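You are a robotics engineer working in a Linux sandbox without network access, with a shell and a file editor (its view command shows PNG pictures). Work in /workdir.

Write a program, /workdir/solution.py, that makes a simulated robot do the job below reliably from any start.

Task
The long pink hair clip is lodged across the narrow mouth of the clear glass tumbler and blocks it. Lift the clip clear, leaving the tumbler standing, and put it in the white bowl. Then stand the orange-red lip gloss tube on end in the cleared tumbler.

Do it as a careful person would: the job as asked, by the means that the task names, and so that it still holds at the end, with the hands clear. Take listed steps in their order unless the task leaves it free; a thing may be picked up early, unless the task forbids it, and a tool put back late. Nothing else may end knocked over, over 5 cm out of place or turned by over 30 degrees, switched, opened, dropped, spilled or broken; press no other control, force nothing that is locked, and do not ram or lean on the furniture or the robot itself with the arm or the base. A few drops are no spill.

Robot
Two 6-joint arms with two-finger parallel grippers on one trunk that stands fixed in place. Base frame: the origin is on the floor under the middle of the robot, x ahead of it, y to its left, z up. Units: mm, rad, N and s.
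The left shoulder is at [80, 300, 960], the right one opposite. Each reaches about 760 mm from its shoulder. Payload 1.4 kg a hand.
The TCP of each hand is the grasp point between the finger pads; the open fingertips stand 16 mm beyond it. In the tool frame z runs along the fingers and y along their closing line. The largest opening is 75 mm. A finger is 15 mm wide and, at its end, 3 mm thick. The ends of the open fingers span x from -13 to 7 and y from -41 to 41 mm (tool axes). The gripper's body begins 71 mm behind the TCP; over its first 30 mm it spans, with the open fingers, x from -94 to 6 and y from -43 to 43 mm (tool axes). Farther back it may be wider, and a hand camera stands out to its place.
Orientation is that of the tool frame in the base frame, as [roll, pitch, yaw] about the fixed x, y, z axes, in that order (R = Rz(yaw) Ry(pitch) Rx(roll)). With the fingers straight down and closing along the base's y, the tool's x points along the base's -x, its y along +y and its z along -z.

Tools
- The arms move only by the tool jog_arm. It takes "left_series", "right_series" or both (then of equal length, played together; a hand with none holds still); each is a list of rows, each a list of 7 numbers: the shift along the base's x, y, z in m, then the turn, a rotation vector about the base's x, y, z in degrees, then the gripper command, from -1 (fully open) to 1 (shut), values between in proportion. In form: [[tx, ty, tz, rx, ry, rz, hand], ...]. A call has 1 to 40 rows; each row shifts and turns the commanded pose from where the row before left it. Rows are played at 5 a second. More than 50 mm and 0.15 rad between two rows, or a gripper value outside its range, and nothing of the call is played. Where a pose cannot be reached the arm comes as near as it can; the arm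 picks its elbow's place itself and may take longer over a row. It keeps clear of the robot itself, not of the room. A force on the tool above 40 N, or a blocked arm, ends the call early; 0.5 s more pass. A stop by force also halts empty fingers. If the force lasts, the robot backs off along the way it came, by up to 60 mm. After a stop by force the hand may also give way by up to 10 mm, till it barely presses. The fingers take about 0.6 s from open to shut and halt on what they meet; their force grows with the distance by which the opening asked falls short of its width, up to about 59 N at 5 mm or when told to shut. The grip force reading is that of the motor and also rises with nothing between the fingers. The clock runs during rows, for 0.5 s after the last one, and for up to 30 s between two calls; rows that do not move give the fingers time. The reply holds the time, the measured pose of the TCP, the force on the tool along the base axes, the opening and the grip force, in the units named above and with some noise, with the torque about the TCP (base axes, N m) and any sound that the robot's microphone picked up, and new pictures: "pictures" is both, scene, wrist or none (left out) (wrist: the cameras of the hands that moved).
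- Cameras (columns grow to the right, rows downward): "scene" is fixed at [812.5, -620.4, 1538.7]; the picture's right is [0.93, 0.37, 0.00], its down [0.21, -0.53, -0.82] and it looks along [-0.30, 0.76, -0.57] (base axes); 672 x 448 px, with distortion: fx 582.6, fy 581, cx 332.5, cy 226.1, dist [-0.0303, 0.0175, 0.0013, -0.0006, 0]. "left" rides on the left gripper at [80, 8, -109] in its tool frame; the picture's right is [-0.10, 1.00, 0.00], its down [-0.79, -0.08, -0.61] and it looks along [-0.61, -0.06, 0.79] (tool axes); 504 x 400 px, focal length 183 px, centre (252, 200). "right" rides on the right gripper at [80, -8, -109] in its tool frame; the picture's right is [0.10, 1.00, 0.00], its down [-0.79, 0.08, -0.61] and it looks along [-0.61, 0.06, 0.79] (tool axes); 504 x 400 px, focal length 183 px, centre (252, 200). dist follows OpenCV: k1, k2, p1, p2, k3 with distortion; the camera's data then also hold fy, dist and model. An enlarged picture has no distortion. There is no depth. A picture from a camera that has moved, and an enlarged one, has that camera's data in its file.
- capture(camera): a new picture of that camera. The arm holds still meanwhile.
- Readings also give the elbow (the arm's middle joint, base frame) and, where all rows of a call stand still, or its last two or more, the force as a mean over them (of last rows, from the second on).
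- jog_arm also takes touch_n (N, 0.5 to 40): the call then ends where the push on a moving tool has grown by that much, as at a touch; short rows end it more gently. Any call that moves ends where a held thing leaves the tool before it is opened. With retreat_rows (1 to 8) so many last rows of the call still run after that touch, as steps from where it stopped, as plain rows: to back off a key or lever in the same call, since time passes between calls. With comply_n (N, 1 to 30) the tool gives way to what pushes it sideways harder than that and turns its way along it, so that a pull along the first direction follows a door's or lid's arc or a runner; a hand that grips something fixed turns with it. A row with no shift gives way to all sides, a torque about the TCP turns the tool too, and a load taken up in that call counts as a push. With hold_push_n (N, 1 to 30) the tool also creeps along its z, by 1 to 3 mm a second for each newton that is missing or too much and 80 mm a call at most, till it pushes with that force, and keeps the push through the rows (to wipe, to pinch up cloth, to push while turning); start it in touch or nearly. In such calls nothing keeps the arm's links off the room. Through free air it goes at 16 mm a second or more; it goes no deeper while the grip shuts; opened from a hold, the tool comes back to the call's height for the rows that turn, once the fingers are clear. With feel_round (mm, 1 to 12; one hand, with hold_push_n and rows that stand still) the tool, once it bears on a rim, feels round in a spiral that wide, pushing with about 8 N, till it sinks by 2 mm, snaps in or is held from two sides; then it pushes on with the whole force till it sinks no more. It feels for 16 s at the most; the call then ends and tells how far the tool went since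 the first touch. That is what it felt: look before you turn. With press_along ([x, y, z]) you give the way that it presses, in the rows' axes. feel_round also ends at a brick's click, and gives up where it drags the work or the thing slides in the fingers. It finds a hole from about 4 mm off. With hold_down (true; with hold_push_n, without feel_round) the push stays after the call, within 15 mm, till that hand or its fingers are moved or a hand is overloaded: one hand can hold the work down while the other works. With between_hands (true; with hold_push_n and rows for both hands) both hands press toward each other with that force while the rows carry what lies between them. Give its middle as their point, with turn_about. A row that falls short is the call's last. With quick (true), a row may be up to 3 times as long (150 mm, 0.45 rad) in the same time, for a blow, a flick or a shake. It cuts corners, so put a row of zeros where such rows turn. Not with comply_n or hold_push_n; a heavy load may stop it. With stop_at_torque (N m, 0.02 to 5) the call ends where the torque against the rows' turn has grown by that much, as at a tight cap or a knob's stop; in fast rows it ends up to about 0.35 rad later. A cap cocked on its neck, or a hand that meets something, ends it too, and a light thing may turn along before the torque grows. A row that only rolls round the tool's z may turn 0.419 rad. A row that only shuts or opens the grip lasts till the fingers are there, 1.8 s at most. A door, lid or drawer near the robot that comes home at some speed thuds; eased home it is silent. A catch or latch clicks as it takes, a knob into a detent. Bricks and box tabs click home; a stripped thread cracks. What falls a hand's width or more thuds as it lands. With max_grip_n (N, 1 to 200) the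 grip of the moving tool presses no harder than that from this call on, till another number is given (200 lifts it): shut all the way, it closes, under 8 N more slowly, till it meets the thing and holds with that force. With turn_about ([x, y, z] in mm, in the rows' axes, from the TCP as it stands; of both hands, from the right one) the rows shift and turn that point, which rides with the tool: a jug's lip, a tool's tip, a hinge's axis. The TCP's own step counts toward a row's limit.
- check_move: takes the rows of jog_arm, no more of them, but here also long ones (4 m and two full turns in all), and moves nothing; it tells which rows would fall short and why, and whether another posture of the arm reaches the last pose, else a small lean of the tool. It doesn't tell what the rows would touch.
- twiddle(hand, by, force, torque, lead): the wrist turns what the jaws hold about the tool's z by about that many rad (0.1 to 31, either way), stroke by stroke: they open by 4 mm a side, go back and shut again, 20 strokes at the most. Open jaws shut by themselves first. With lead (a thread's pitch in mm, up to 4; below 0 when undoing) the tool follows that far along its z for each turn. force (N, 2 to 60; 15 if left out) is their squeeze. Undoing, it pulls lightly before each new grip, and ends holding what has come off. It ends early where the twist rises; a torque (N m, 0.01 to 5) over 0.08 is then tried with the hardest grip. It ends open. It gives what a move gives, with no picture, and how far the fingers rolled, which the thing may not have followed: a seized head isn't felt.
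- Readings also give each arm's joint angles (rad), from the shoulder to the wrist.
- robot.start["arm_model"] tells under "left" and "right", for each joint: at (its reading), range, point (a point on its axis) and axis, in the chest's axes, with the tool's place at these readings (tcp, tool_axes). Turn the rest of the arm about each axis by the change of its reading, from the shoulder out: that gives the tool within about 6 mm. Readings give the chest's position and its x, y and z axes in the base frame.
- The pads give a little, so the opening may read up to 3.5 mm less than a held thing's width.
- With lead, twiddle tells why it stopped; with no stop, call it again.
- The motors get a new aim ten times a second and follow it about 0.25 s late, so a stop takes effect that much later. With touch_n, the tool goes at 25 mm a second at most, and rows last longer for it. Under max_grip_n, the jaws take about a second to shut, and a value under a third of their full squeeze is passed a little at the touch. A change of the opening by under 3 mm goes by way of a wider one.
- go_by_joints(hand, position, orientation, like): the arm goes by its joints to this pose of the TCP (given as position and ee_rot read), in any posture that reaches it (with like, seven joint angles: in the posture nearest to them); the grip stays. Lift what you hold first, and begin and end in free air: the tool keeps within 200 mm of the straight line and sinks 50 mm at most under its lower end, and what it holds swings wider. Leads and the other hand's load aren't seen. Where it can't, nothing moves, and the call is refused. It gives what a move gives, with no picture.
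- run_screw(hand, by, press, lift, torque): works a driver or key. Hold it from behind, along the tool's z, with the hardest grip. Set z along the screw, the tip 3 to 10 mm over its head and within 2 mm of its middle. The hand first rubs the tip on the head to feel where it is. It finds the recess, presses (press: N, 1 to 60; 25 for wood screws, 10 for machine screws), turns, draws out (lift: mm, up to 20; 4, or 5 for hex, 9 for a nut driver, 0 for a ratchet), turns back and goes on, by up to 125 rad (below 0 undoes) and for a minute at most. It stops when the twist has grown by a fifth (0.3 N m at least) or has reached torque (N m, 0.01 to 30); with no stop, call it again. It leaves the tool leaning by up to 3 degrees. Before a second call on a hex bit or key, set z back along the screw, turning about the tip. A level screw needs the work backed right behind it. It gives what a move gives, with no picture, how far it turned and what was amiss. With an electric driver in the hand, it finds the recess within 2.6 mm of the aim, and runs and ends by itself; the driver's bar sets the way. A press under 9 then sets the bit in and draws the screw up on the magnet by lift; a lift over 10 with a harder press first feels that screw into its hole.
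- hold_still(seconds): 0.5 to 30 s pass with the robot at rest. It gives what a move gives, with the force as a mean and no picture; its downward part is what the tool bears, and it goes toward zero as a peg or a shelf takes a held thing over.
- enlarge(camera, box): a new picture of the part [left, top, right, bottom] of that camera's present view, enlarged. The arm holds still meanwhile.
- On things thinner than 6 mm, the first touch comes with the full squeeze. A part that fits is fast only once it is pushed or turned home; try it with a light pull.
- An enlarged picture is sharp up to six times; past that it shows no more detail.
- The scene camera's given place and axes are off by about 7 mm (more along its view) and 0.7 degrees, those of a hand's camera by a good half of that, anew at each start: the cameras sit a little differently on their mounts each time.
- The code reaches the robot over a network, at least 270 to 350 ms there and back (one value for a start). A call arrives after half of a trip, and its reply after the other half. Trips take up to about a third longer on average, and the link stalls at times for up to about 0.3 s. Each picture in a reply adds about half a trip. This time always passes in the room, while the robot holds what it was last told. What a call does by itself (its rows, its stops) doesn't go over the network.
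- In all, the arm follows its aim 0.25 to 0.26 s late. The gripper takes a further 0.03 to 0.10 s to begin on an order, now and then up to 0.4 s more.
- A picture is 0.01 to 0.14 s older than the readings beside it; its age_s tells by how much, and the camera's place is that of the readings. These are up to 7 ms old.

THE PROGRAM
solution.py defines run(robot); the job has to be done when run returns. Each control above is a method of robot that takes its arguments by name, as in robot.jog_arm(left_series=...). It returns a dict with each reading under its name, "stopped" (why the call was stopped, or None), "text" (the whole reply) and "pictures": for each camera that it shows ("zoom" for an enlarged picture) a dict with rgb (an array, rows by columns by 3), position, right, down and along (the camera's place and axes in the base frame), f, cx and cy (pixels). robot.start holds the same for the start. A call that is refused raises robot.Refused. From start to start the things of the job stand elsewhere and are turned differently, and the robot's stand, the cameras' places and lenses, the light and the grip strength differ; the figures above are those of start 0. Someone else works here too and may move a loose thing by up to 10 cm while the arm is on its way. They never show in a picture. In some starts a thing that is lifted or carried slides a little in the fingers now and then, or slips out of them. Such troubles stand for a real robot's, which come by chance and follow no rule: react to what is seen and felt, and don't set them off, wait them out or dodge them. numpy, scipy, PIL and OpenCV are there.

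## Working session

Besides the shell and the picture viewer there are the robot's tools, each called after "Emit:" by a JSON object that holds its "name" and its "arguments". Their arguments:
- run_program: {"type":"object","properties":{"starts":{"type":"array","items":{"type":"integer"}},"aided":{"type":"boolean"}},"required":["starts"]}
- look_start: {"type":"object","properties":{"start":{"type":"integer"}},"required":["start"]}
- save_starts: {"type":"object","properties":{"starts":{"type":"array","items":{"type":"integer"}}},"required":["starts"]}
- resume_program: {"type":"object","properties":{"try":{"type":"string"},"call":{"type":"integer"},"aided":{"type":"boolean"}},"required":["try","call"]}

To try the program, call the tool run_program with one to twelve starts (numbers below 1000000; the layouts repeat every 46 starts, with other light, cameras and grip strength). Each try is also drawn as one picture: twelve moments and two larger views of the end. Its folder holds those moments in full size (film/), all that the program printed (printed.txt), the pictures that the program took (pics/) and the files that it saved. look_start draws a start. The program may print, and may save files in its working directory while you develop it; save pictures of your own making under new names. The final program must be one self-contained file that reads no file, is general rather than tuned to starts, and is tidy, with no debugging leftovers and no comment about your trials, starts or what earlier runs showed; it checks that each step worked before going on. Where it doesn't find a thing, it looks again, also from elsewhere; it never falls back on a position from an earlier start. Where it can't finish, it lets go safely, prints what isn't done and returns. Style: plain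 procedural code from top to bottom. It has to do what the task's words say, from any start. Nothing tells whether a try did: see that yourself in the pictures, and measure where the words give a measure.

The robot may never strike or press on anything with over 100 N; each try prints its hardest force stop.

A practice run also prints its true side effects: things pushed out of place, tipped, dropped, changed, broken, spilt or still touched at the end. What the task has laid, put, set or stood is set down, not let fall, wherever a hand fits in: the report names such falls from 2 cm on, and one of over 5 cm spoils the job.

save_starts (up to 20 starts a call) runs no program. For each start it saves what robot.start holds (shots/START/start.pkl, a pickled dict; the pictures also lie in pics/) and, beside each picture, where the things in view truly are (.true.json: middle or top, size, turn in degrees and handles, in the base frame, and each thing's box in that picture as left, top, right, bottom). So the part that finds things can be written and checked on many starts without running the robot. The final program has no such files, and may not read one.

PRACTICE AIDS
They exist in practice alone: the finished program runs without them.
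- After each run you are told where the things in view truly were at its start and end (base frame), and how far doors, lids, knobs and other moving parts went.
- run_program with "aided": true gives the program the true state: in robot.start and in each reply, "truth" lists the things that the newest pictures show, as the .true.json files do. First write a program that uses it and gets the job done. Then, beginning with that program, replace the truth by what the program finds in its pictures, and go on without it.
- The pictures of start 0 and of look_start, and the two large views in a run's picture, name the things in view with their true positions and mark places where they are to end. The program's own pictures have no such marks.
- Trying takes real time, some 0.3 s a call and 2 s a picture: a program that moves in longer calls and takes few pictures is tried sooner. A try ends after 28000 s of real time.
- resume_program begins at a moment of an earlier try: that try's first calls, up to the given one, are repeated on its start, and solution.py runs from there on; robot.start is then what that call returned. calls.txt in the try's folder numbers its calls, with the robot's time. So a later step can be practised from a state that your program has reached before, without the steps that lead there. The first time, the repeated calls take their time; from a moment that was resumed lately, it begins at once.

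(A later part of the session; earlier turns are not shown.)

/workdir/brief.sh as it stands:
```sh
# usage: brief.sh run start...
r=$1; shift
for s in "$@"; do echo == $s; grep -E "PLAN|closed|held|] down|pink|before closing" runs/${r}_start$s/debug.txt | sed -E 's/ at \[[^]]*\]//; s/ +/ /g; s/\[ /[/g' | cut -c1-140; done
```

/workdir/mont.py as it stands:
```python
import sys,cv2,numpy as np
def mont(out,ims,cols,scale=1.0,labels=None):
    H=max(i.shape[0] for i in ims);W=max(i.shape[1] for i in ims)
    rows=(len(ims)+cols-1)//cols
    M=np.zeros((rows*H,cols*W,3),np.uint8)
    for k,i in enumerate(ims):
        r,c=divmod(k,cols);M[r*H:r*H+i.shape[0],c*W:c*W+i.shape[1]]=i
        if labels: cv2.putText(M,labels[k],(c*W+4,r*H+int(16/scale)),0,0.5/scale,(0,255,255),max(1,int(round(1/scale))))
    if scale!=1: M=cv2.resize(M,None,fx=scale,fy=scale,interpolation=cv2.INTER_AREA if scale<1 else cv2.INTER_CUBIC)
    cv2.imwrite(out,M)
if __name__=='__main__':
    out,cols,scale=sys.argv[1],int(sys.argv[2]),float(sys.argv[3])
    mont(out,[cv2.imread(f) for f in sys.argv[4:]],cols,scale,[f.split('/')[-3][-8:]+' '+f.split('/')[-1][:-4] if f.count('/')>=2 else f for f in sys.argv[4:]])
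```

Emit:
{"name": "run_program", "arguments": {"starts": [108,200,185,186,187,188,189,190,191,192,195,196], "aided": true}}

```text
start 108: the program ran to its end; ended at 285 s after 165 calls; force stops 0; side effects: none; picture: runs/021_start108/film.png
truly, at the start (base frame, mm): banana hair clip middle [775.0, 112.0, 922.0], turned -173.0 degrees; mixing dish middle [702.0, -17.0, 843.0], turned -81.0 degrees; lip gloss tube middle [740.0, -120.0, 850.0], turned -180.0 degrees; tumbler middle [774.0, 117.0, 866.0], turned -173.0 degrees; fitness watch middle [705.0, -275.0, 829.0], turned -120.0 degrees; end vanity drawer middle [703.0, 292.0, 687.0], slid to 0.0 (shut 0.0, open 330.0); shallow vanity drawer middle [704.0, -344.0, 687.0], slid to 0.0 (shut 0.0, open 330.0); lip gloss tube cap middle [740.0, -120.0, 890.0], turned -180.0 degrees; watch cord middle [791.0, -334.0, 877.0]; banana hair clip clasp middle [770.0, 114.0, 932.0], turned to -0.0 degrees (shut 0.0, open 100.0); blush case lid middle [826.0, -335.0, 868.0], turned to -0.0 degrees (shut 0.0, open 110.0); blush case middle [826.0, -335.0, 853.0], turned -80.0 degrees; balm tin lid middle [828.0, -334.0, 838.0], turned -120.0 degrees; balm tin middle [828.0, -334.0, 830.0], turned -120.0 degrees; soap bar middle [795.0, -476.0, 834.0], turned -72.0 degrees
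truly, at the end (base frame, mm): banana hair clip middle [717.0, -19.0, 857.0], turned 96.0 degrees; mixing dish middle [702.0, -17.0, 843.0], turned -81.0 degrees; lip gloss tube middle [771.0, 115.0, 862.0], turned -125.0 degrees; tumbler middle [774.0, 117.0, 866.0], turned -173.0 degrees; black hair ribbon middle [303.0, 489.0, 1326.0], its own corners [[267.0, 493.0, 1215.0], [310.0, 487.0, 1208.0], [333.0, 495.0, 1233.0], [285.0, 487.0, 1226.0]], 7% lying open; fitness watch middle [705.0, -275.0, 829.0], turned -120.0 degrees; swab box middle [618.0, 644.0, 1156.0], turned 0.0 degrees; watch cord middle [791.0, -334.0, 877.0]
truly, parts that move: end vanity drawer slides from 0 (shut) to 330 (open) mm: 0 at the start, 0 to 0 on the way, 0 at the end; shallow vanity drawer slides from 0 (shut) to 330 (open) mm: 0 at the start, 0 to 0 on the way, 0 at the end; banana hair clip clasp turns from 0 (shut) to 100 (open) degrees: -0 at the start, -0 to -0 on the way, -0 at the end; blush case lid turns from 0 (shut) to 110 (open) degrees: -0 at the start, -0 to -0 on the way, -0 at the end; hair oil bottle pump slides from 0 (shut) to 12 (open) mm: -0 at the start, -0 to -0 on the way, -0 at the end
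The hair clip lies in the bowl and the lip gloss tube stands in the tumbler.

start 200: the program ran to its end; ended at 276 s after 164 calls; force stops 0; side effects: none; picture: runs/021_start200/film.png
truly, at the start (base frame, mm): banana hair clip middle [775.0, 112.0, 922.0], turned -173.0 degrees; mixing dish middle [702.0, -17.0, 843.0], turned -81.0 degrees; lip gloss tube middle [740.0, -120.0, 850.0], turned -180.0 degrees; tumbler middle [774.0, 117.0, 866.0], turned -173.0 degrees; fitness watch middle [705.0, -275.0, 829.0], turned -120.0 degrees; end vanity drawer middle [703.0, 292.0, 687.0], slid to 0.0 (shut 0.0, open 330.0); shallow vanity drawer middle [704.0, -344.0, 687.0], slid to 0.0 (shut 0.0, open 330.0); lip gloss tube cap middle [740.0, -120.0, 890.0], turned -180.0 degrees; watch cord middle [791.0, -334.0, 877.0]; banana hair clip clasp middle [770.0, 114.0, 932.0], turned to -0.0 degrees (shut 0.0, open 100.0); blush case lid middle [826.0, -335.0, 868.0], turned to -0.0 degrees (shut 0.0, open 110.0); blush case middle [826.0, -335.0, 853.0], turned -80.0 degrees; balm tin lid middle [828.0, -334.0, 838.0], turned -120.0 degrees; balm tin middle [828.0, -334.0, 830.0], turned -120.0 degrees; soap bar middle [795.0, -476.0, 834.0], turned -72.0 degrees
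truly, at the end (base frame, mm): banana hair clip middle [715.0, -20.0, 857.0], turned 94.0 degrees; mixing dish middle [702.0, -17.0, 843.0], turned -81.0 degrees; tumbler middle [774.0, 117.0, 866.0], turned -173.0 degrees; black hair ribbon middle [303.0, 489.0, 1326.0], its own corners [[267.0, 493.0, 1215.0], [310.0, 487.0, 1208.0], [333.0, 495.0, 1233.0], [285.0, 487.0, 1226.0]], 7% lying open; floral hair ribbon middle [231.0, 487.0, 1316.0], its own corners [[189.0, 493.0, 1187.0], [253.0, 474.0, 1179.0], [274.0, 495.0, 1225.0], [203.0, 484.0, 1215.0]], 7% lying open; fitness watch middle [705.0, -275.0, 829.0], turned -120.0 degrees; charging puck middle [703.0, -278.0, 823.0], turned 180.0 degrees; swab box middle [618.0, 644.0, 1156.0], turned 0.0 degrees
truly, parts that move: end vanity drawer slides from 0 (shut) to 330 (open) mm: 0 at the start, 0 to 0 on the way, 0 at the end; shallow vanity drawer slides from 0 (shut) to 330 (open) mm: 0 at the start, 0 to 0 on the way, 0 at the end; banana hair clip clasp turns from 0 (shut) to 100 (open) degrees: -0 at the start, -0 to -0 on the way, -0 at the end; blush case lid turns from 0 (shut) to 110 (open) degrees: -0 at the start, -0 to -0 on the way, -0 at the end; hair oil bottle pump slides from 0 (shut) to 12 (open) mm: -0 at the start, -0 to -0 on the way, -0 at the end
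The hair clip lies in the bowl and the lip gloss tube stands in the tumbler.

start 185: the program ran to its end; ended at 162 s after 105 calls; force stops 0; side effects: none; picture: runs/021_start185/film.png
truly, at the start (base frame, mm): banana hair clip middle [631.0, 295.0, 922.0], turned 48.0 degrees; mixing dish middle [735.0, 55.0, 843.0], turned -166.0 degrees; lip gloss tube middle [690.0, -120.0, 850.0], turned -180.0 degrees; tumbler middle [635.0, 292.0, 866.0], turned 48.0 degrees; banana hair clip clasp middle [636.0, 297.0, 932.0], turned to -0.0 degrees (shut 0.0, open 100.0); fitness watch middle [655.0, -275.0, 829.0], turned -120.0 degrees; charging puck middle [653.0, -278.0, 823.0], turned 180.0 degrees; end vanity drawer middle [653.0, 292.0, 687.0], slid to 0.0 (shut 0.0, open 330.0); shallow vanity drawer middle [654.0, -344.0, 687.0], slid to 0.0 (shut 0.0, open 330.0); lip gloss tube cap middle [690.0, -120.0, 890.0], turned -180.0 degrees; watch cord middle [741.0, -334.0, 877.0]; blush case lid middle [776.0, -335.0, 868.0], turned to -0.0 degrees (shut 0.0, open 110.0); blush case middle [776.0, -335.0, 853.0], turned -80.0 degrees; balm tin lid middle [778.0, -334.0, 838.0], turned -120.0 degrees; balm tin middle [778.0, -334.0, 830.0], turned -120.0 degrees; dark hair ribbon middle [237.0, 605.0, 1053.0], its own corners [[216.0, 589.0, 927.0], [251.0, 591.0, 925.0], [254.0, 632.0, 938.0], [221.0, 618.0, 935.0]], 12% lying open
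truly, at the end (base frame, mm): banana hair clip middle [725.0, 59.0, 856.0], turned 70.0 degrees; mixing dish middle [735.0, 56.0, 843.0], turned -163.0 degrees; lip gloss tube middle [639.0, 293.0, 862.0], turned 169.0 degrees; tumbler middle [635.0, 292.0, 866.0], turned 48.0 degrees; lip gloss tube cap middle [639.0, 293.0, 902.0], turned 169.0 degrees; fitness watch middle [655.0, -275.0, 829.0], turned -120.0 degrees; cat figurine middle [372.0, 648.0, 1152.0], turned 0.0 degrees; tiger hair ribbon middle [168.0, 595.0, 1094.0], its own corners [[131.0, 596.0, 1012.0], [193.0, 586.0, 1006.0], [196.0, 587.0, 1022.0], [140.0, 626.0, 1020.0]], 13% lying open; pillar candle middle [322.0, 656.0, 1171.0], turned -180.0 degrees; sheep figurine middle [515.0, 649.0, 1137.0], turned 0.0 degrees; pillar candle middle [274.0, 657.0, 1171.0], turned 180.0 degrees; toadstool figurine middle [438.0, 671.0, 1167.0], turned 0.0 degrees; watch cord middle [741.0, -334.0, 877.0]; swab box middle [568.0, 644.0, 1156.0], turned 0.0 degrees; end vanity drawer middle [653.0, 292.0, 687.0], slid to 0.0 (shut 0.0, open 330.0); blush case lid middle [776.0, -335.0, 868.0], turned to -0.0 degrees (shut 0.0, open 110.0)
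truly, parts that move: banana hair clip clasp turns from 0 (shut) to 100 (open) degrees: -0 at the start, -0 to -0 on the way, -0 at the end; end vanity drawer slides from 0 (shut) to 330 (open) mm: 0 at the start, 0 to 0 on the way, 0 at the end; shallow vanity drawer slides from 0 (shut) to 330 (open) mm: 0 at the start, 0 to 0 on the way, 0 at the end; blush case lid turns from 0 (shut) to 110 (open) degrees: -0 at the start, -0 to -0 on the way, -0 at the end
The hair clip lies in the bowl and the lip gloss tube stands in the tumbler.

start 186: the program ran to its end; ended at 166 s after 107 calls; force stops 0; side effects: none; picture: runs/021_start186/film.png
truly, at the start (base frame, mm): banana hair clip middle [577.0, 303.0, 922.0], turned 107.0 degrees; mixing dish middle [529.0, 94.0, 843.0], turned -4.0 degrees; lip gloss tube middle [690.0, -70.0, 850.0], turned -180.0 degrees; tumbler middle [582.0, 304.0, 866.0], turned 107.0 degrees; banana hair clip clasp middle [578.0, 308.0, 932.0], turned to -0.0 degrees (shut 0.0, open 100.0); fitness watch middle [655.0, -225.0, 829.0], turned -120.0 degrees; charging puck middle [653.0, -228.0, 823.0], turned 180.0 degrees; shallow vanity drawer middle [654.0, -294.0, 687.0], slid to 0.0 (shut 0.0, open 330.0); end vanity drawer middle [653.0, 342.0, 687.0], slid to 0.0 (shut 0.0, open 330.0); watch cord middle [741.0, -284.0, 877.0]; lip gloss tube cap middle [690.0, -70.0, 890.0], turned -180.0 degrees; blush case lid middle [776.0, -285.0, 868.0], turned to -0.0 degrees (shut 0.0, open 110.0); blush case middle [776.0, -285.0, 853.0], turned -80.0 degrees; balm tin lid middle [778.0, -284.0, 838.0], turned -120.0 degrees; balm tin middle [778.0, -284.0, 830.0], turned -120.0 degrees; dark hair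 ribbon middle [237.0, 655.0, 1053.0], its own corners [[216.0, 639.0, 927.0], [251.0, 641.0, 925.0], [254.0, 682.0, 938.0], [221.0, 668.0, 935.0]], 12% lying open
truly, at the end (base frame, mm): banana hair clip middle [540.0, 96.0, 856.0], turned 102.0 degrees; mixing dish middle [529.0, 94.0, 843.0], turned -4.0 degrees; lip gloss tube middle [583.0, 307.0, 862.0], turned 174.0 degrees; tumbler middle [582.0, 304.0, 866.0], turned 107.0 degrees; lip gloss tube cap middle [583.0, 307.0, 902.0], turned 174.0 degrees; banana hair clip clasp middle [536.0, 100.0, 866.0], turned to -0.0 degrees (shut 0.0, open 100.0); fitness watch middle [655.0, -225.0, 829.0], turned -120.0 degrees; charging puck middle [653.0, -228.0, 823.0], turned 180.0 degrees; dark hair ribbon middle [237.0, 655.0, 1053.0], its own corners [[216.0, 639.0, 927.0], [251.0, 641.0, 925.0], [254.0, 682.0, 938.0], [221.0, 668.0, 935.0]], 12% lying open; watch cord middle [741.0, -284.0, 877.0]; tiger hair ribbon middle [168.0, 645.0, 1094.0], its own corners [[131.0, 646.0, 1012.0], [193.0, 636.0, 1006.0], [196.0, 637.0, 1022.0], [140.0, 676.0, 1020.0]], 13% lying open; cat figurine middle [372.0, 698.0, 1152.0], turned 0.0 degrees; black hair ribbon middle [253.0, 539.0, 1326.0], its own corners [[217.0, 543.0, 1215.0], [260.0, 537.0, 1208.0], [283.0, 545.0, 1233.0], [235.0, 537.0, 1226.0]], 7% lying open; end vanity drawer middle [653.0, 342.0, 687.0], slid to 0.0 (shut 0.0, open 330.0); pillar candle middle [322.0, 706.0, 1171.0], turned -180.0 degrees; floral hair ribbon middle [181.0, 537.0, 1316.0], its own corners [[139.0, 543.0, 1187.0], [203.0, 524.0, 1179.0], [224.0, 545.0, 1225.0], [153.0, 534.0, 1215.0]], 7% lying open
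truly, parts that move: banana hair clip clasp turns from 0 (shut) to 100 (open) degrees: -0 at the start, -0 to -0 on the way, -0 at the end; shallow vanity drawer slides from 0 (shut) to 330 (open) mm: 0 at the start, 0 to 0 on the way, 0 at the end; end vanity drawer slides from 0 (shut) to 330 (open) mm: 0 at the start, 0 to 0 on the way, 0 at the end; blush case lid turns from 0 (shut) to 110 (open) degrees: -0 at the start, -0 to -0 on the way, -0 at the end
The hair clip lies in the bowl and the lip gloss tube stands in the tumbler.

start 187: the program ran to its end; ended at 190 s after 121 calls; force stops 0; side effects: none; picture: runs/021_start187/film.png
truly, at the start (base frame, mm): banana hair clip middle [546.0, 222.0, 922.0], turned -115.0 degrees; mixing dish middle [692.0, 150.0, 843.0], turned -9.0 degrees; lip gloss tube middle [690.0, -70.0, 850.0], turned -180.0 degrees; tumbler middle [541.0, 224.0, 866.0], turned -115.0 degrees; banana hair clip clasp middle [541.0, 219.0, 932.0], turned to -0.0 degrees (shut 0.0, open 100.0); fitness watch middle [655.0, -225.0, 829.0], turned -120.0 degrees; charging puck middle [653.0, -228.0, 823.0], turned 180.0 degrees; shallow vanity drawer middle [654.0, -294.0, 687.0], slid to 0.0 (shut 0.0, open 330.0); end vanity drawer middle [653.0, 342.0, 687.0], slid to 0.0 (shut 0.0, open 330.0); watch cord middle [741.0, -284.0, 877.0]; lip gloss tube cap middle [690.0, -70.0, 890.0], turned -180.0 degrees; soap bar middle [745.0, -426.0, 834.0], turned -72.0 degrees; blush case lid middle [776.0, -285.0, 868.0], turned to -0.0 degrees (shut 0.0, open 110.0); blush case middle [776.0, -285.0, 853.0], turned -80.0 degrees; balm tin lid middle [778.0, -284.0, 838.0], turned -120.0 degrees; balm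 tin middle [778.0, -284.0, 830.0], turned -120.0 degrees
truly, at the end (base frame, mm): banana hair clip middle [702.0, 149.0, 856.0], turned -93.0 degrees; mixing dish middle [692.0, 150.0, 843.0], turned -8.0 degrees; lip gloss tube middle [543.0, 228.0, 862.0], turned 167.0 degrees; tumbler middle [541.0, 225.0, 866.0], turned -116.0 degrees; lip gloss tube cap middle [543.0, 228.0, 902.0], turned 167.0 degrees; fitness watch middle [655.0, -225.0, 829.0], turned -120.0 degrees; charging puck middle [653.0, -228.0, 823.0], turned 180.0 degrees; dark hair ribbon middle [237.0, 655.0, 1053.0], its own corners [[216.0, 639.0, 927.0], [251.0, 641.0, 925.0], [254.0, 682.0, 938.0], [221.0, 668.0, 935.0]], 12% lying open; banana hair clip clasp middle [695.0, 145.0, 863.0], turned to -0.0 degrees (shut 0.0, open 100.0); watch cord middle [741.0, -284.0, 877.0]; tiger hair ribbon middle [168.0, 645.0, 1094.0], its own corners [[131.0, 646.0, 1012.0], [193.0, 636.0, 1006.0], [196.0, 637.0, 1022.0], [140.0, 676.0, 1020.0]], 13% lying open; cat figurine middle [372.0, 698.0, 1152.0], turned 0.0 degrees; soap bar middle [745.0, -426.0, 834.0], turned -72.0 degrees; end vanity drawer middle [653.0, 342.0, 687.0], slid to 0.0 (shut 0.0, open 330.0); sheep figurine middle [515.0, 699.0, 1137.0], turned 0.0 degrees; blush case lid middle [776.0, -285.0, 868.0], turned to -0.0 degrees (shut 0.0, open 110.0)
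truly, parts that move: banana hair clip clasp turns from 0 (shut) to 100 (open) degrees: -0 at the start, -0 to -0 on the way, -0 at the end; shallow vanity drawer slides from 0 (shut) to 330 (open) mm: 0 at the start, 0 to 0 on the way, 0 at the end; end vanity drawer slides from 0 (shut) to 330 (open) mm: 0 at the start, 0 to 0 on the way, 0 at the end; blush case lid turns from 0 (shut) to 110 (open) degrees: -0 at the start, -0 to -0 on the way, -0 at the end
The hair clip lies in the bowl and the lip gloss tube stands in the tumbler.

start 188: the program ran to its end; ended at 166 s after 108 calls; force stops 0; side effects: none; picture: runs/021_start188/film.png
truly, at the start (base frame, mm): banana hair clip middle [611.0, 337.0, 922.0], turned -142.0 degrees; mixing dish middle [758.0, 95.0, 843.0], turned -170.0 degrees; lip gloss tube middle [690.0, -70.0, 850.0], turned -180.0 degrees; tumbler middle [608.0, 341.0, 866.0], turned -142.0 degrees; banana hair clip clasp middle [606.0, 336.0, 932.0], turned to -0.0 degrees (shut 0.0, open 100.0); fitness watch middle [655.0, -225.0, 829.0], turned -120.0 degrees; charging puck middle [653.0, -228.0, 823.0], turned 180.0 degrees; shallow vanity drawer middle [654.0, -294.0, 687.0], slid to 0.0 (shut 0.0, open 330.0); end vanity drawer middle [653.0, 342.0, 687.0], slid to 0.0 (shut 0.0, open 330.0); watch cord middle [741.0, -284.0, 877.0]; lip gloss tube cap middle [690.0, -70.0, 890.0], turned -180.0 degrees; soap bar middle [745.0, -426.0, 834.0], turned -72.0 degrees; blush case lid middle [776.0, -285.0, 868.0], turned to -0.0 degrees (shut 0.0, open 110.0); blush case middle [776.0, -285.0, 853.0], turned -80.0 degrees; balm tin lid middle [778.0, -284.0, 838.0], turned -120.0 degrees; balm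 tin middle [778.0, -284.0, 830.0], turned -120.0 degrees
truly, at the end (base frame, mm): banana hair clip middle [744.0, 98.0, 857.0], turned -113.0 degrees; mixing dish middle [758.0, 95.0, 843.0], turned -169.0 degrees; lip gloss tube middle [609.0, 343.0, 862.0], turned -177.0 degrees; tumbler middle [608.0, 341.0, 866.0], turned -142.0 degrees; lip gloss tube cap middle [609.0, 343.0, 902.0], turned -177.0 degrees; fitness watch middle [655.0, -225.0, 829.0], turned -120.0 degrees; charging puck middle [653.0, -228.0, 823.0], turned 180.0 degrees; dark hair ribbon middle [237.0, 655.0, 1053.0], its own corners [[216.0, 639.0, 927.0], [251.0, 641.0, 925.0], [254.0, 682.0, 938.0], [221.0, 668.0, 935.0]], 12% lying open; tiger hair ribbon middle [168.0, 645.0, 1094.0], its own corners [[131.0, 646.0, 1012.0], [193.0, 636.0, 1006.0], [196.0, 637.0, 1022.0], [140.0, 676.0, 1020.0]], 13% lying open; cat figurine middle [372.0, 698.0, 1152.0], turned 0.0 degrees; watch cord middle [741.0, -284.0, 877.0]; black hair ribbon middle [253.0, 539.0, 1326.0], its own corners [[217.0, 543.0, 1215.0], [260.0, 537.0, 1208.0], [283.0, 545.0, 1233.0], [235.0, 537.0, 1226.0]], 7% lying open; pillar candle middle [322.0, 706.0, 1171.0], turned -180.0 degrees; sheep figurine middle [515.0, 699.0, 1137.0], turned 0.0 degrees; floral hair ribbon middle [181.0, 537.0, 1316.0], its own corners [[139.0, 543.0, 1187.0], [203.0, 524.0, 1179.0], [224.0, 545.0, 1225.0], [153.0, 534.0, 1215.0]], 7% lying open; end vanity drawer middle [653.0, 342.0, 687.0], slid to 0.0 (shut 0.0, open 330.0)
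truly, parts that move: banana hair clip clasp turns from 0 (shut) to 100 (open) degrees: -0 at the start, -0 to -0 on the way, -0 at the end; shallow vanity drawer slides from 0 (shut) to 330 (open) mm: 0 at the start, 0 to 0 on the way, 0 at the end; end vanity drawer slides from 0 (shut) to 330 (open) mm: 0 at the start, 0 to 0 on the way, 0 at the end; blush case lid turns from 0 (shut) to 110 (open) degrees: -0 at the start, -0 to -0 on the way, -0 at the end
The hair clip lies in the bowl and the lip gloss tube stands in the tumbler.

start 189: the program ran to its end; ended at 174 s after 115 calls; force stops 0; side effects: none; picture: runs/021_start189/film.png
truly, at the start (base frame, mm): banana hair clip middle [508.0, 155.0, 922.0], turned 76.0 degrees; mixing dish middle [600.0, 11.0, 843.0], turned -14.0 degrees; lip gloss tube middle [690.0, -120.0, 850.0], turned -180.0 degrees; tumbler middle [513.0, 154.0, 866.0], turned 76.0 degrees; banana hair clip clasp middle [512.0, 159.0, 932.0], turned to -0.0 degrees (shut 0.0, open 100.0); fitness watch middle [655.0, -275.0, 829.0], turned -120.0 degrees; charging puck middle [653.0, -278.0, 823.0], turned 180.0 degrees; end vanity drawer middle [653.0, 292.0, 687.0], slid to 0.0 (shut 0.0, open 330.0); shallow vanity drawer middle [654.0, -344.0, 687.0], slid to 0.0 (shut 0.0, open 330.0); lip gloss tube cap middle [690.0, -120.0, 890.0], turned -180.0 degrees; watch cord middle [741.0, -334.0, 877.0]; blush case lid middle [776.0, -335.0, 868.0], turned to -0.0 degrees (shut 0.0, open 110.0); blush case middle [776.0, -335.0, 853.0], turned -80.0 degrees; balm tin lid middle [778.0, -334.0, 838.0], turned -120.0 degrees; balm tin middle [778.0, -334.0, 830.0], turned -120.0 degrees; soap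 bar middle [745.0, -476.0, 834.0], turned -72.0 degrees
truly, at the end (base frame, mm): banana hair clip middle [613.0, 5.0, 856.0], turned 71.0 degrees; mixing dish middle [602.0, 9.0, 843.0], turned -15.0 degrees; lip gloss tube middle [516.0, 158.0, 862.0], turned -172.0 degrees; tumbler middle [513.0, 154.0, 866.0], turned 77.0 degrees; lip gloss tube cap middle [516.0, 158.0, 902.0], turned -172.0 degrees; fitness watch middle [655.0, -275.0, 829.0], turned -120.0 degrees; charging puck middle [653.0, -278.0, 823.0], turned 180.0 degrees; watch cord middle [741.0, -334.0, 877.0]; banana hair clip clasp middle [611.0, 10.0, 866.0], turned to -0.0 degrees (shut 0.0, open 100.0); blush case lid middle [776.0, -335.0, 868.0], turned to -0.0 degrees (shut 0.0, open 110.0); blush case middle [776.0, -335.0, 853.0], turned -80.0 degrees; shallow vanity drawer middle [654.0, -344.0, 687.0], slid to 0.0 (shut 0.0, open 330.0); balm tin lid middle [778.0, -334.0, 838.0], turned -120.0 degrees; end vanity drawer middle [653.0, 292.0, 687.0], slid to 0.0 (shut 0.0, open 330.0); soap bar middle [745.0, -476.0, 834.0], turned -72.0 degrees; balm tin middle [778.0, -334.0, 830.0], turned -120.0 degrees
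truly, parts that move: banana hair clip clasp turns from 0 (shut) to 100 (open) degrees: -0 at the start, -0 to -0 on the way, -0 at the end; end vanity drawer slides from 0 (shut) to 330 (open) mm: 0 at the start, 0 to 0 on the way, 0 at the end; shallow vanity drawer slides from 0 (shut) to 330 (open) mm: 0 at the start, 0 to 0 on the way, 0 at the end; blush case lid turns from 0 (shut) to 110 (open) degrees: -0 at the start, -0 to -0 on the way, -0 at the end
The hair clip lies in the bowl and the lip gloss tube stands in the tumbler.

start 190: the program ran to its end; ended at 173 s after 112 calls; force stops 0; side effects: none; picture: runs/021_start190/film.png
truly, at the start (base frame, mm): banana hair clip middle [509.0, 270.0, 922.0], turned 162.0 degrees; mixing dish middle [559.0, 151.0, 843.0], turned -166.0 degrees; lip gloss tube middle [690.0, -70.0, 850.0], turned -180.0 degrees; tumbler middle [511.0, 275.0, 866.0], turned 162.0 degrees; banana hair clip clasp middle [506.0, 274.0, 932.0], turned to -0.0 degrees (shut 0.0, open 100.0); fitness watch middle [655.0, -225.0, 829.0], turned -120.0 degrees; charging puck middle [653.0, -228.0, 823.0], turned 180.0 degrees; shallow vanity drawer middle [654.0, -294.0, 687.0], slid to 0.0 (shut 0.0, open 330.0); watch cord middle [741.0, -284.0, 877.0]; lip gloss tube cap middle [690.0, -70.0, 890.0], turned -180.0 degrees; soap bar middle [745.0, -426.0, 834.0], turned -72.0 degrees; blush case lid middle [776.0, -285.0, 868.0], turned to -0.0 degrees (shut 0.0, open 110.0); blush case middle [776.0, -285.0, 853.0], turned -80.0 degrees; balm tin lid middle [778.0, -284.0, 838.0], turned -120.0 degrees; balm tin middle [778.0, -284.0, 830.0], turned -120.0 degrees; end vanity drawer middle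 [653.0, 342.0, 687.0], slid to 0.0 (shut 0.0, open 330.0)
truly, at the end (base frame, mm): banana hair clip middle [573.0, 154.0, 856.0], turned 96.0 degrees; mixing dish middle [562.0, 152.0, 843.0], turned -161.0 degrees; lip gloss tube middle [510.0, 280.0, 862.0], turned 178.0 degrees; tumbler middle [511.0, 275.0, 866.0], turned 162.0 degrees; lip gloss tube cap middle [510.0, 280.0, 902.0], turned 178.0 degrees; banana hair clip clasp middle [569.0, 158.0, 865.0], turned to -0.0 degrees (shut 0.0, open 100.0); fitness watch middle [655.0, -225.0, 829.0], turned -120.0 degrees; charging puck middle [653.0, -228.0, 823.0], turned 180.0 degrees; watch cord middle [741.0, -284.0, 877.0]; tiger hair ribbon middle [168.0, 645.0, 1094.0], its own corners [[131.0, 646.0, 1012.0], [193.0, 636.0, 1006.0], [196.0, 637.0, 1022.0], [140.0, 676.0, 1020.0]], 13% lying open; cat figurine middle [372.0, 698.0, 1152.0], turned 0.0 degrees; pillar candle middle [322.0, 706.0, 1171.0], turned -180.0 degrees; sheep figurine middle [515.0, 699.0, 1137.0], turned 0.0 degrees; end vanity drawer middle [653.0, 342.0, 687.0], slid to 0.0 (shut 0.0, open 330.0); soap bar middle [745.0, -426.0, 834.0], turned -72.0 degrees; blush case lid middle [776.0, -285.0, 868.0], turned to -0.0 degrees (shut 0.0, open 110.0)
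truly, parts that move: banana hair clip clasp turns from 0 (shut) to 100 (open) degrees: -0 at the start, -0 to -0 on the way, -0 at the end; shallow vanity drawer slides from 0 (shut) to 330 (open) mm: 0 at the start, 0 to 0 on the way, 0 at the end; blush case lid turns from 0 (shut) to 110 (open) degrees: -0 at the start, -0 to -0 on the way, -0 at the end; end vanity drawer slides from 0 (shut) to 330 (open) mm: 0 at the start, 0 to 0 on the way, 0 at the end
The hair clip lies in the bowl and the lip gloss tube stands in the tumbler.

start 191: the program ran to its end; ended at 168 s after 115 calls; force stops 0; side effects: none; picture: runs/021_start191/film.png
truly, at the start (base frame, mm): banana hair clip middle [590.0, 325.0, 922.0], turned -43.0 degrees; mixing dish middle [620.0, 132.0, 843.0], turned 118.0 degrees; lip gloss tube middle [690.0, -70.0, 850.0], turned -180.0 degrees; tumbler middle [587.0, 321.0, 866.0], turned -43.0 degrees; banana hair clip clasp middle [592.0, 320.0, 932.0], turned to -0.0 degrees (shut 0.0, open 100.0); fitness watch middle [655.0, -225.0, 829.0], turned -120.0 degrees; charging puck middle [653.0, -228.0, 823.0], turned 180.0 degrees; shallow vanity drawer middle [654.0, -294.0, 687.0], slid to 0.0 (shut 0.0, open 330.0); end vanity drawer middle [653.0, 342.0, 687.0], slid to 0.0 (shut 0.0, open 330.0); watch cord middle [741.0, -284.0, 877.0]; lip gloss tube cap middle [690.0, -70.0, 890.0], turned -180.0 degrees; soap bar middle [745.0, -426.0, 834.0], turned -72.0 degrees; blush case lid middle [776.0, -285.0, 868.0], turned to -0.0 degrees (shut 0.0, open 110.0); blush case middle [776.0, -285.0, 853.0], turned -80.0 degrees; balm tin lid middle [778.0, -284.0, 838.0], turned -120.0 degrees; balm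 tin middle [778.0, -284.0, 830.0], turned -120.0 degrees
truly, at the end (base frame, mm): banana hair clip middle [629.0, 124.0, 856.0], turned -140.0 degrees; mixing dish middle [620.0, 132.0, 843.0], turned 118.0 degrees; lip gloss tube middle [593.0, 322.0, 862.0], turned -176.0 degrees; tumbler middle [587.0, 321.0, 866.0], turned -43.0 degrees; lip gloss tube cap middle [593.0, 322.0, 902.0], turned -176.0 degrees; banana hair clip clasp middle [620.0, 127.0, 863.0], turned to -0.0 degrees (shut 0.0, open 100.0); fitness watch middle [655.0, -225.0, 829.0], turned -120.0 degrees; charging puck middle [653.0, -228.0, 823.0], turned 180.0 degrees; dark hair ribbon middle [237.0, 655.0, 1053.0], its own corners [[216.0, 639.0, 927.0], [251.0, 641.0, 925.0], [254.0, 682.0, 938.0], [221.0, 668.0, 935.0]], 12% lying open; watch cord middle [741.0, -284.0, 877.0]; tiger hair ribbon middle [168.0, 645.0, 1094.0], its own corners [[131.0, 646.0, 1012.0], [193.0, 636.0, 1006.0], [196.0, 637.0, 1022.0], [140.0, 676.0, 1020.0]], 13% lying open; black hair ribbon middle [253.0, 539.0, 1326.0], its own corners [[217.0, 543.0, 1215.0], [260.0, 537.0, 1208.0], [283.0, 545.0, 1233.0], [235.0, 537.0, 1226.0]], 7% lying open; sheep figurine middle [515.0, 699.0, 1137.0], turned 0.0 degrees; end vanity drawer middle [653.0, 342.0, 687.0], slid to 0.0 (shut 0.0, open 330.0); pillar candle middle [322.0, 706.0, 1171.0], turned -180.0 degrees; floral hair ribbon middle [181.0, 537.0, 1316.0], its own corners [[139.0, 543.0, 1187.0], [203.0, 524.0, 1179.0], [224.0, 545.0, 1225.0], [153.0, 534.0, 1215.0]], 7% lying open
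truly, parts that move: banana hair clip clasp turns from 0 (shut) to 100 (open) degrees: -0 at the start, -0 to -0 on the way, -0 at the end; shallow vanity drawer slides from 0 (shut) to 330 (open) mm: 0 at the start, 0 to 0 on the way, 0 at the end; end vanity drawer slides from 0 (shut) to 330 (open) mm: 0 at the start, 0 to 0 on the way, 0 at the end; blush case lid turns from 0 (shut) to 110 (open) degrees: -0 at the start, -0 to -0 on the way, -0 at the end
The hair clip lies in the bowl and the lip gloss tube stands in the tumbler.

start 192: the program ran to its end; ended at 157 s after 103 calls; force stops 0; side effects: none; picture: runs/021_start192/film.png
truly, at the start (base frame, mm): banana hair clip middle [531.0, 259.0, 922.0], turned -42.0 degrees; mixing dish middle [709.0, 67.0, 843.0], turned -165.0 degrees; lip gloss tube middle [690.0, -70.0, 850.0], turned -180.0 degrees; tumbler middle [528.0, 255.0, 866.0], turned -42.0 degrees; banana hair clip clasp middle [533.0, 254.0, 932.0], turned to -0.0 degrees (shut 0.0, open 100.0); fitness watch middle [655.0, -225.0, 829.0], turned -120.0 degrees; charging puck middle [653.0, -228.0, 823.0], turned 180.0 degrees; shallow vanity drawer middle [654.0, -294.0, 687.0], slid to 0.0 (shut 0.0, open 330.0); end vanity drawer middle [653.0, 342.0, 687.0], slid to 0.0 (shut 0.0, open 330.0); watch cord middle [741.0, -284.0, 877.0]; lip gloss tube cap middle [690.0, -70.0, 890.0], turned -180.0 degrees; blush case lid middle [776.0, -285.0, 868.0], turned to -0.0 degrees (shut 0.0, open 110.0); blush case middle [776.0, -285.0, 853.0], turned -80.0 degrees; balm tin lid middle [778.0, -284.0, 838.0], turned -120.0 degrees; balm tin middle [778.0, -284.0, 830.0], turned -120.0 degrees; dark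 hair ribbon middle [237.0, 655.0, 1053.0], its own corners [[216.0, 639.0, 927.0], [251.0, 641.0, 925.0], [254.0, 682.0, 938.0], [221.0, 668.0, 935.0]], 12% lying open
truly, at the end (base frame, mm): banana hair clip middle [719.0, 63.0, 856.0], turned -101.0 degrees; mixing dish middle [709.0, 67.0, 843.0], turned -165.0 degrees; lip gloss tube middle [527.0, 254.0, 862.0], turned 175.0 degrees; tumbler middle [528.0, 255.0, 866.0], turned -42.0 degrees; lip gloss tube cap middle [527.0, 254.0, 902.0], turned 175.0 degrees; fitness watch middle [655.0, -225.0, 829.0], turned -120.0 degrees; charging puck middle [653.0, -228.0, 823.0], turned 180.0 degrees; dark hair ribbon middle [237.0, 655.0, 1053.0], its own corners [[216.0, 639.0, 927.0], [251.0, 641.0, 925.0], [254.0, 682.0, 938.0], [221.0, 668.0, 935.0]], 12% lying open; watch cord middle [741.0, -284.0, 877.0]; cat figurine middle [372.0, 698.0, 1152.0], turned 0.0 degrees; pillar candle middle [322.0, 706.0, 1171.0], turned -180.0 degrees; sheep figurine middle [515.0, 699.0, 1137.0], turned 0.0 degrees; end vanity drawer middle [653.0, 342.0, 687.0], slid to 0.0 (shut 0.0, open 330.0); soap bar middle [745.0, -426.0, 834.0], turned -72.0 degrees; blush case lid middle [776.0, -285.0, 868.0], turned to -0.0 degrees (shut 0.0, open 110.0); toadstool figurine middle [438.0, 721.0, 1167.0], turned 0.0 degrees
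truly, parts that move: banana hair clip clasp turns from 0 (shut) to 100 (open) degrees: -0 at the start, -0 to -0 on the way, -0 at the end; shallow vanity drawer slides from 0 (shut) to 330 (open) mm: 0 at the start, 0 to 0 on the way, 0 at the end; end vanity drawer slides from 0 (shut) to 330 (open) mm: 0 at the start, 0 to 0 on the way, 0 at the end; blush case lid turns from 0 (shut) to 110 (open) degrees: -0 at the start, -0 to -0 on the way, -0 at the end
The hair clip lies in the bowl and the lip gloss tube stands in the tumbler.

start 195: the program ran to its end; ended at 516 s after 310 calls; force stops 0; side effects: none; picture: runs/021_start195/film.png
truly, at the start (base frame, mm): banana hair clip middle [610.0, 226.0, 922.0], turned 166.0 degrees; mixing dish middle [698.0, 42.0, 843.0], turned -79.0 degrees; lip gloss tube middle [690.0, -120.0, 850.0], turned -180.0 degrees; tumbler middle [611.0, 231.0, 866.0], turned 166.0 degrees; banana hair clip clasp middle [606.0, 230.0, 932.0], turned to -0.0 degrees (shut 0.0, open 100.0); fitness watch middle [655.0, -275.0, 829.0], turned -120.0 degrees; charging puck middle [653.0, -278.0, 823.0], turned 180.0 degrees; end vanity drawer middle [653.0, 292.0, 687.0], slid to 0.0 (shut 0.0, open 330.0); shallow vanity drawer middle [654.0, -344.0, 687.0], slid to 0.0 (shut 0.0, open 330.0); watch cord middle [741.0, -334.0, 877.0]; lip gloss tube cap middle [690.0, -120.0, 890.0], turned -180.0 degrees; blush case lid middle [776.0, -335.0, 868.0], turned to -0.0 degrees (shut 0.0, open 110.0); blush case middle [776.0, -335.0, 853.0], turned -80.0 degrees; dark hair ribbon middle [237.0, 605.0, 1053.0], its own corners [[216.0, 589.0, 927.0], [251.0, 591.0, 925.0], [254.0, 632.0, 938.0],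 [221.0, 618.0, 935.0]], 12% lying open; balm tin lid middle [778.0, -334.0, 838.0], turned -120.0 degrees; balm tin middle [778.0, -334.0, 830.0], turned -120.0 degrees
truly, at the end (base frame, mm): banana hair clip middle [709.0, 39.0, 856.0], turned 89.0 degrees; mixing dish middle [698.0, 42.0, 843.0], turned -79.0 degrees; lip gloss tube middle [609.0, 235.0, 862.0], turned -104.0 degrees; tumbler middle [611.0, 231.0, 866.0], turned 166.0 degrees; lip gloss tube cap middle [609.0, 235.0, 902.0], turned -104.0 degrees; fitness watch middle [651.0, -286.0, 829.0], turned -113.0 degrees; dark hair ribbon middle [237.0, 605.0, 1053.0], its own corners [[216.0, 589.0, 927.0], [251.0, 591.0, 925.0], [254.0, 632.0, 938.0], [221.0, 618.0, 935.0]], 12% lying open; charging puck middle [652.0, -281.0, 823.0], turned -178.0 degrees; cat figurine middle [372.0, 648.0, 1152.0], turned 0.0 degrees; tiger hair ribbon middle [168.0, 595.0, 1094.0], its own corners [[131.0, 596.0, 1012.0], [193.0, 586.0, 1006.0], [196.0, 587.0, 1022.0], [140.0, 626.0, 1020.0]], 13% lying open; pillar candle middle [322.0, 656.0, 1171.0], turned -180.0 degrees; sheep figurine middle [515.0, 649.0, 1137.0], turned 0.0 degrees; black hair ribbon middle [253.0, 489.0, 1326.0], its own corners [[217.0, 493.0, 1215.0], [260.0, 487.0, 1208.0], [283.0, 495.0, 1233.0], [235.0, 487.0, 1226.0]], 7% lying open; watch cord middle [740.0, -334.0, 877.0]; toadstool figurine middle [438.0, 671.0, 1167.0], turned 0.0 degrees; pillar candle middle [274.0, 657.0, 1171.0], turned 180.0 degrees
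truly, parts that move: banana hair clip clasp turns from 0 (shut) to 100 (open) degrees: -0 at the start, -0 to -0 on the way, -0 at the end; end vanity drawer slides from 0 (shut) to 330 (open) mm: 0 at the start, 0 to 0 on the way, 0 at the end; shallow vanity drawer slides from 0 (shut) to 330 (open) mm: 0 at the start, 0 to 0 on the way, 0 at the end; blush case lid turns from 0 (shut) to 110 (open) degrees: -0 at the start, -0 to -0 on the way, -0 at the end
The left arm was stopped: stopped in row 12 (left hand): the held thing left the tool; the commanded pose is now the measured one
The tube has slipped out of the fingers.
The right arm was stopped: stopped in row 7 (right hand): the held thing left the tool; the commanded pose is now the measured one
The tube has slipped out of the fingers.
The right arm was stopped: stopped in row 7 (right hand): the held thing left the tool; the commanded pose is now the measured one
The tube has slipped out of the fingers.
The hair clip lies in the bowl and the lip gloss tube stands in the tumbler.

start 196: the program ran to its end; ended at 176 s after 111 calls; force stops 0; side effects: none; picture: runs/021_start196/film.png
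truly, at the start (base frame, mm): banana hair clip middle [603.0, 158.0, 922.0], turned 23.0 degrees; mixing dish middle [535.0, -35.0, 843.0], turned 12.0 degrees; lip gloss tube middle [690.0, -120.0, 850.0], turned -180.0 degrees; tumbler middle [605.0, 153.0, 866.0], turned 23.0 degrees; banana hair clip clasp middle [608.0, 157.0, 932.0], turned to -0.0 degrees (shut 0.0, open 100.0); fitness watch middle [655.0, -275.0, 829.0], turned -120.0 degrees; charging puck middle [653.0, -278.0, 823.0], turned 180.0 degrees; end vanity drawer middle [653.0, 292.0, 687.0], slid to 0.0 (shut 0.0, open 330.0); shallow vanity drawer middle [654.0, -344.0, 687.0], slid to 0.0 (shut 0.0, open 330.0); lip gloss tube cap middle [690.0, -120.0, 890.0], turned -180.0 degrees; watch cord middle [741.0, -334.0, 877.0]; blush case lid middle [776.0, -335.0, 868.0], turned to -0.0 degrees (shut 0.0, open 110.0); blush case middle [776.0, -335.0, 853.0], turned -80.0 degrees; balm tin lid middle [778.0, -334.0, 838.0], turned -120.0 degrees; dark hair ribbon middle [237.0, 605.0, 1053.0], its own corners [[216.0, 589.0, 927.0], [251.0, 591.0, 925.0], [254.0, 632.0, 938.0], [221.0, 618.0, 935.0]], 12% lying open; balm tin middle [778.0, -334.0, 830.0], turned -120.0 degrees
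truly, at the end (base frame, mm): banana hair clip middle [536.0, -46.0, 856.0], turned 7.0 degrees; mixing dish middle [535.0, -35.0, 843.0], turned 11.0 degrees; lip gloss tube middle [603.0, 158.0, 862.0], turned -152.0 degrees; tumbler middle [605.0, 153.0, 866.0], turned 23.0 degrees; lip gloss tube cap middle [603.0, 158.0, 902.0], turned -152.0 degrees; dark hair ribbon middle [237.0, 605.0, 1053.0], its own corners [[216.0, 589.0, 927.0], [251.0, 591.0, 925.0], [254.0, 632.0, 938.0], [221.0, 618.0, 935.0]], 12% lying open; fitness watch middle [655.0, -275.0, 829.0], turned -120.0 degrees; charging puck middle [653.0, -278.0, 823.0], turned 180.0 degrees; tiger hair ribbon middle [168.0, 595.0, 1094.0], its own corners [[131.0, 596.0, 1012.0], [193.0, 586.0, 1006.0], [196.0, 587.0, 1022.0], [140.0, 626.0, 1020.0]], 13% lying open; banana hair clip clasp middle [541.0, -42.0, 866.0], turned to -0.0 degrees (shut 0.0, open 100.0); cat figurine middle [372.0, 648.0, 1152.0], turned 0.0 degrees; pillar candle middle [322.0, 656.0, 1171.0], turned -180.0 degrees; black hair ribbon middle [253.0, 489.0, 1326.0], its own corners [[217.0, 493.0, 1215.0], [260.0, 487.0, 1208.0], [283.0, 495.0, 1233.0], [235.0, 487.0, 1226.0]], 7% lying open; sheep figurine middle [515.0, 649.0, 1137.0], turned 0.0 degrees; pillar candle middle [274.0, 657.0, 1171.0], turned 180.0 degrees; toadstool figurine middle [438.0, 671.0, 1167.0], turned 0.0 degrees
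truly, parts that move: banana hair clip clasp turns from 0 (shut) to 100 (open) degrees: -0 at the start, -0 to -0 on the way, -0 at the end; end vanity drawer slides from 0 (shut) to 330 (open) mm: 0 at the start, 0 to 0 on the way, 0 at the end; shallow vanity drawer slides from 0 (shut) to 330 (open) mm: 0 at the start, 0 to 0 on the way, 0 at the end; blush case lid turns from 0 (shut) to 110 (open) degrees: -0 at the start, -0 to -0 on the way, -0 at the end
The hair clip lies in the bowl and the lip gloss tube stands in the tumbler.
```

```bash
cd /workdir && bash brief.sh 021 195 | sed -n '9,200p' | cut -c1-150; tail -3 runs/021_start200/debug.txt | cut -c1-160; ls runs/021_start200/film | tr '\n' ' '; n=$(ls runs/021_start200/fit_* | wc -l); python3 - <<E
import cv2,glob
from mont import mont
f=sorted(glob.glob('runs/021_start200/fit_*'))[-3:]+sorted(glob.glob('runs/021_start200/film/*'))[-3:]
mont('v/a.png',[cv2.imread(x) for x in f],3,0.7)
E
```

```text
[40 64s] held 22 0.67 w 21.00 moved [-1.5 -0.7 -4.3] [1.9 -4.7 0.4] lean 16.1 err [1.1 0.4 -1.1] true tilt 20 foot 897.0 dyaw -3
[52 79s] down 25 lean 22.0 err [0.7 -0.5 -1.6] true tilt 26 foot 842.0 dyaw -4 off goal [-0.2 -0.1 -4.7] [-0.1 0. 0.1]
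[60 89s] pink share left 0.45 lean 22.0 err [-1.5 5.4 13.4] true tilt 31 foot 824.0 dyaw -9
[60 89s] PLAN tube left tumbler 2.53 open 53 [1. -1. 98.] tilt 80 side 0 bend 27 | tilt 80 side 0 bend 102 [607. 237. 832.] [0. 0.]
[64 98s] PLAN tube left tumbler 3.38 open 53 [1. -1. 98.] tilt 80 side 0 bend 22 | tilt 80 side 0 bend 102 [606. 237. 831.] [0. 0.]
[76 115s] before closing 32 lean 0.0 err [-0.8 1.7 1.4] true tilt 0 foot 820.0 off goal [0.1 0.8 -6.1] [0.3 0.2 0.1]
[77 118s] closed 25.70 28.50
[81 122s] held 35 0.78 w 25.70 moved [11.5 -0.5 2.1] [0. 0. 0.] lean 0.0 err [-1. 1.7 4.5] true tilt 2 foot 841.0
[99 149s] PLAN none
[107 171s] PLAN tube right None 34.04 open 53 [5. -12. 103.] tilt 53 side 20 bend 35 | tilt 42 side 25 bend 69 [553. -90. 834.] [5. -85.]
[117 189s] before closing 49 lean 90.0 err [-2.2 0.4 -2.7] true tilt 89 foot 817.0 off goal [0.8 0.8 0.7] [0.2 -0.2 0.1]
[118 192s] closed 27.60 25.50
[122 197s] held 53 0.25 w 25.60 moved [0. 0. 0.] [0. 0. 0.] lean 74.6 err [-5.4 -24.2 -12.7] true tilt 82 foot 835.0
[124 199s] held 56 0.25 w 25.50 moved [0. 0. 0.] [0. 0. 0.] lean 74.8 err [-4.9 -23.6 -12.8] true tilt 81 foot 835.0
[127 205s] held 59 0.25 w 25.50 moved [0. 0. 0.] [0. 0. 0.] lean 88.3 err [-27.7 -9.6 -14.9] true tilt 95 foot 899.0
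[128 205s] held 60 0.21 w 25.50 moved [0. 0. 0.] [0. 0. 0.] lean 88.3 err [-27.7 -9.6 -14.9] true tilt 95 foot 899.0
[140 222s] down 60 lean 89.8 err [-29.5 -10.4 -16.2] true tilt 96 foot 821.0 off goal [1.5 -0.2 -7. ] [-0.1 -0.7 -0. ]
[148 235s] PLAN tube right None 8.15 open 54 [2. -11. 84.] tilt 31 side 6 bend 49 | tilt 60 side 0 bend 54 [560. 0. 820.] [0. 0.]
[151 242s] PLAN tube right None 8.07 open 54 [2. -11. 84.] tilt 31 side 6 bend 51 | tilt 60 side 0 bend 54 [560. 0. 820.] [0. 0.]
[164 270s] before closing 64 lean 90.0 err [-7.7 3.3 -6.2] true tilt 90 foot 815.0 off goal [-1.7 0.1 -2.6] [-0.2 0.5 0.2]
[165 272s] closed 26.90 27.80
[169 277s] held 67 0.91 w 26.90 moved [1.3 -2. 0.1] [0. 0. 0.] lean 89.5 err [-7.4 3.8 -5.1] true tilt 89 foot 848.0
[183 298s] PLAN tube right None 5.82 open 54 [-1. 6. 84.] tilt 31 side 7 bend 55 | tilt 60 side 0 bend 66 [560. -40. 820.] [0. 0.]
[186 305s] PLAN tube right None 8.03 open 54 [-2. 11. 84.] tilt 31 side 7 bend 55 | tilt 60 side 0 bend 67 [560. -40. 820.] [0. 0.]
[199 331s] before closing 76 lean 90.0 err [-8.5 3.2 -4.4] true tilt 90 foot 817.0 off goal [2.1 1. -1.6] [-0.1 -0.4 0. ]
[200 333s] closed 25.40 26.00
[204 338s] held 79 0.96 w 25.40 moved [1.2 -0.6 0.1] [0. 0. 0.] lean 89.7 err [-7.7 3.7 -2.6] true tilt 89 foot 850.0
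[214 355s] PLAN tube right None 3.38 open 54 [0. -2. 84.] tilt 31 side 7 bend 57 | tilt 60 side 0 bend 64 [560. -40. 820.] [0. 0.]
[217 364s] PLAN tube right None 6.09 open 54 [-1. 6. 84.] tilt 31 side 7 bend 54 | tilt 60 side 0 bend 66 [560. -40. 820.] [0. 0.]
[230 391s] before closing 84 lean 90.0 err [-9.6 3.3 -4.5] true tilt 90 foot 815.0 off goal [2.6 -1.4 2.8] [0.2 -0.8 -0.4]
[231 393s] closed 27.20 28.30
[235 398s] held 87 0.87 w 27.20 moved [2.7 -0.7 1.7] [0. 0. 0.] lean 89.1 err [-7.9 3.6 -2.3] true tilt 89 foot 846.0
[238 408s] held 90 0.89 w 27.20 moved [0.2 0.1 -0. ] [0. 0. 0.] lean 1.8 err [-6.9 0.2 2.1] true tilt 1 foot 894.0
[239 408s] held 91 0.88 w 27.20 moved [-0.4 0.2 0.2] [-0.3 -1.5 0.5] lean 0.7 err [-5.4 0.3 2.2] true tilt 1 foot 894.0
[248 420s] down 92 lean 1.1 err [-4.8 -0. 2.1] true tilt 1 foot 820.0 off goal [2.2 0.7 2. ] [0.3 -1. -0.3]
[256 432s] PLAN tube left tumbler 0.25 open 54 [-1. -2. 84.] tilt 55 side 0 bend 51 | tilt 55 side 0 bend 79 [603. 240. 832.] [0. 0.]
[261 446s] PLAN tube left tumbler 0.25 open 53 [-1. -2. 84.] tilt 55 side 0 bend 60 | tilt 55 side 0 bend 84 [601. 237. 831.] [0. 0.]
[272 462s] before closing 99 lean 0.0 err [-4.2 2.1 -0.2] true tilt 0 foot 820.0 off goal [0.2 -0. -1.2] [0.2 0.1 0. ]
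[273 465s] closed 26.00 28.20
[278 471s] held 102 0.93 w 25.90 moved [-0.5 -0.4 -0.1] [0. 0. 0.] lean 0.5 err [-3.9 1.9 1.5] true tilt 1 foot 857.0
[282 478s] held 107 0.98 w 25.90 moved [-0.4 -0.3 -0.3] [0. 0. 0.] lean 0.6 err [-2.5 6. -3.1] true tilt 1 foot 975.0
[283 478s] held 108 0.81 w 25.90 moved [-0. 0.1 0.1] [-0.1 -0.6 0.2] lean 1.1 err [-1.9 6.1 -3.1] true tilt 1 foot 975.0
[297 497s] down 111 lean 0.9 err [-1.9 3.1 -3.1] true tilt 1 foot 832.0 off goal [1.9 -0.5 -0.9] [0. -0.9 -0.2]
[310 515s] pink share scene 0.63 lean 22.0 err [-6.1 5.6 13.4] true tilt 31 foot 824.0 dyaw -9
[160 268s] fit 63 left tube 0.81 at [772. 118. 862.] lean 0.6
[162 270s] fit 65 left tumbler 0.61 at [772. 119. 866.] lean 0.0 err [-2.   2.2  0. ] true tilt 0 foot 820.0
[164 275s] pink share scene 0.12 at [715. -18. 865.] lean 67.4 err [-0.   2.2  8.4] true tilt 138 foot 823.0 dyaw 108
00_0s.png 01_11s.png 02_17s.png 03_44s.png 04_76s.png 05_99s.png 06_124s.png 07_144s.png 08_169s.png 09_207s.png 10_246s.png 11_276s.png 
```

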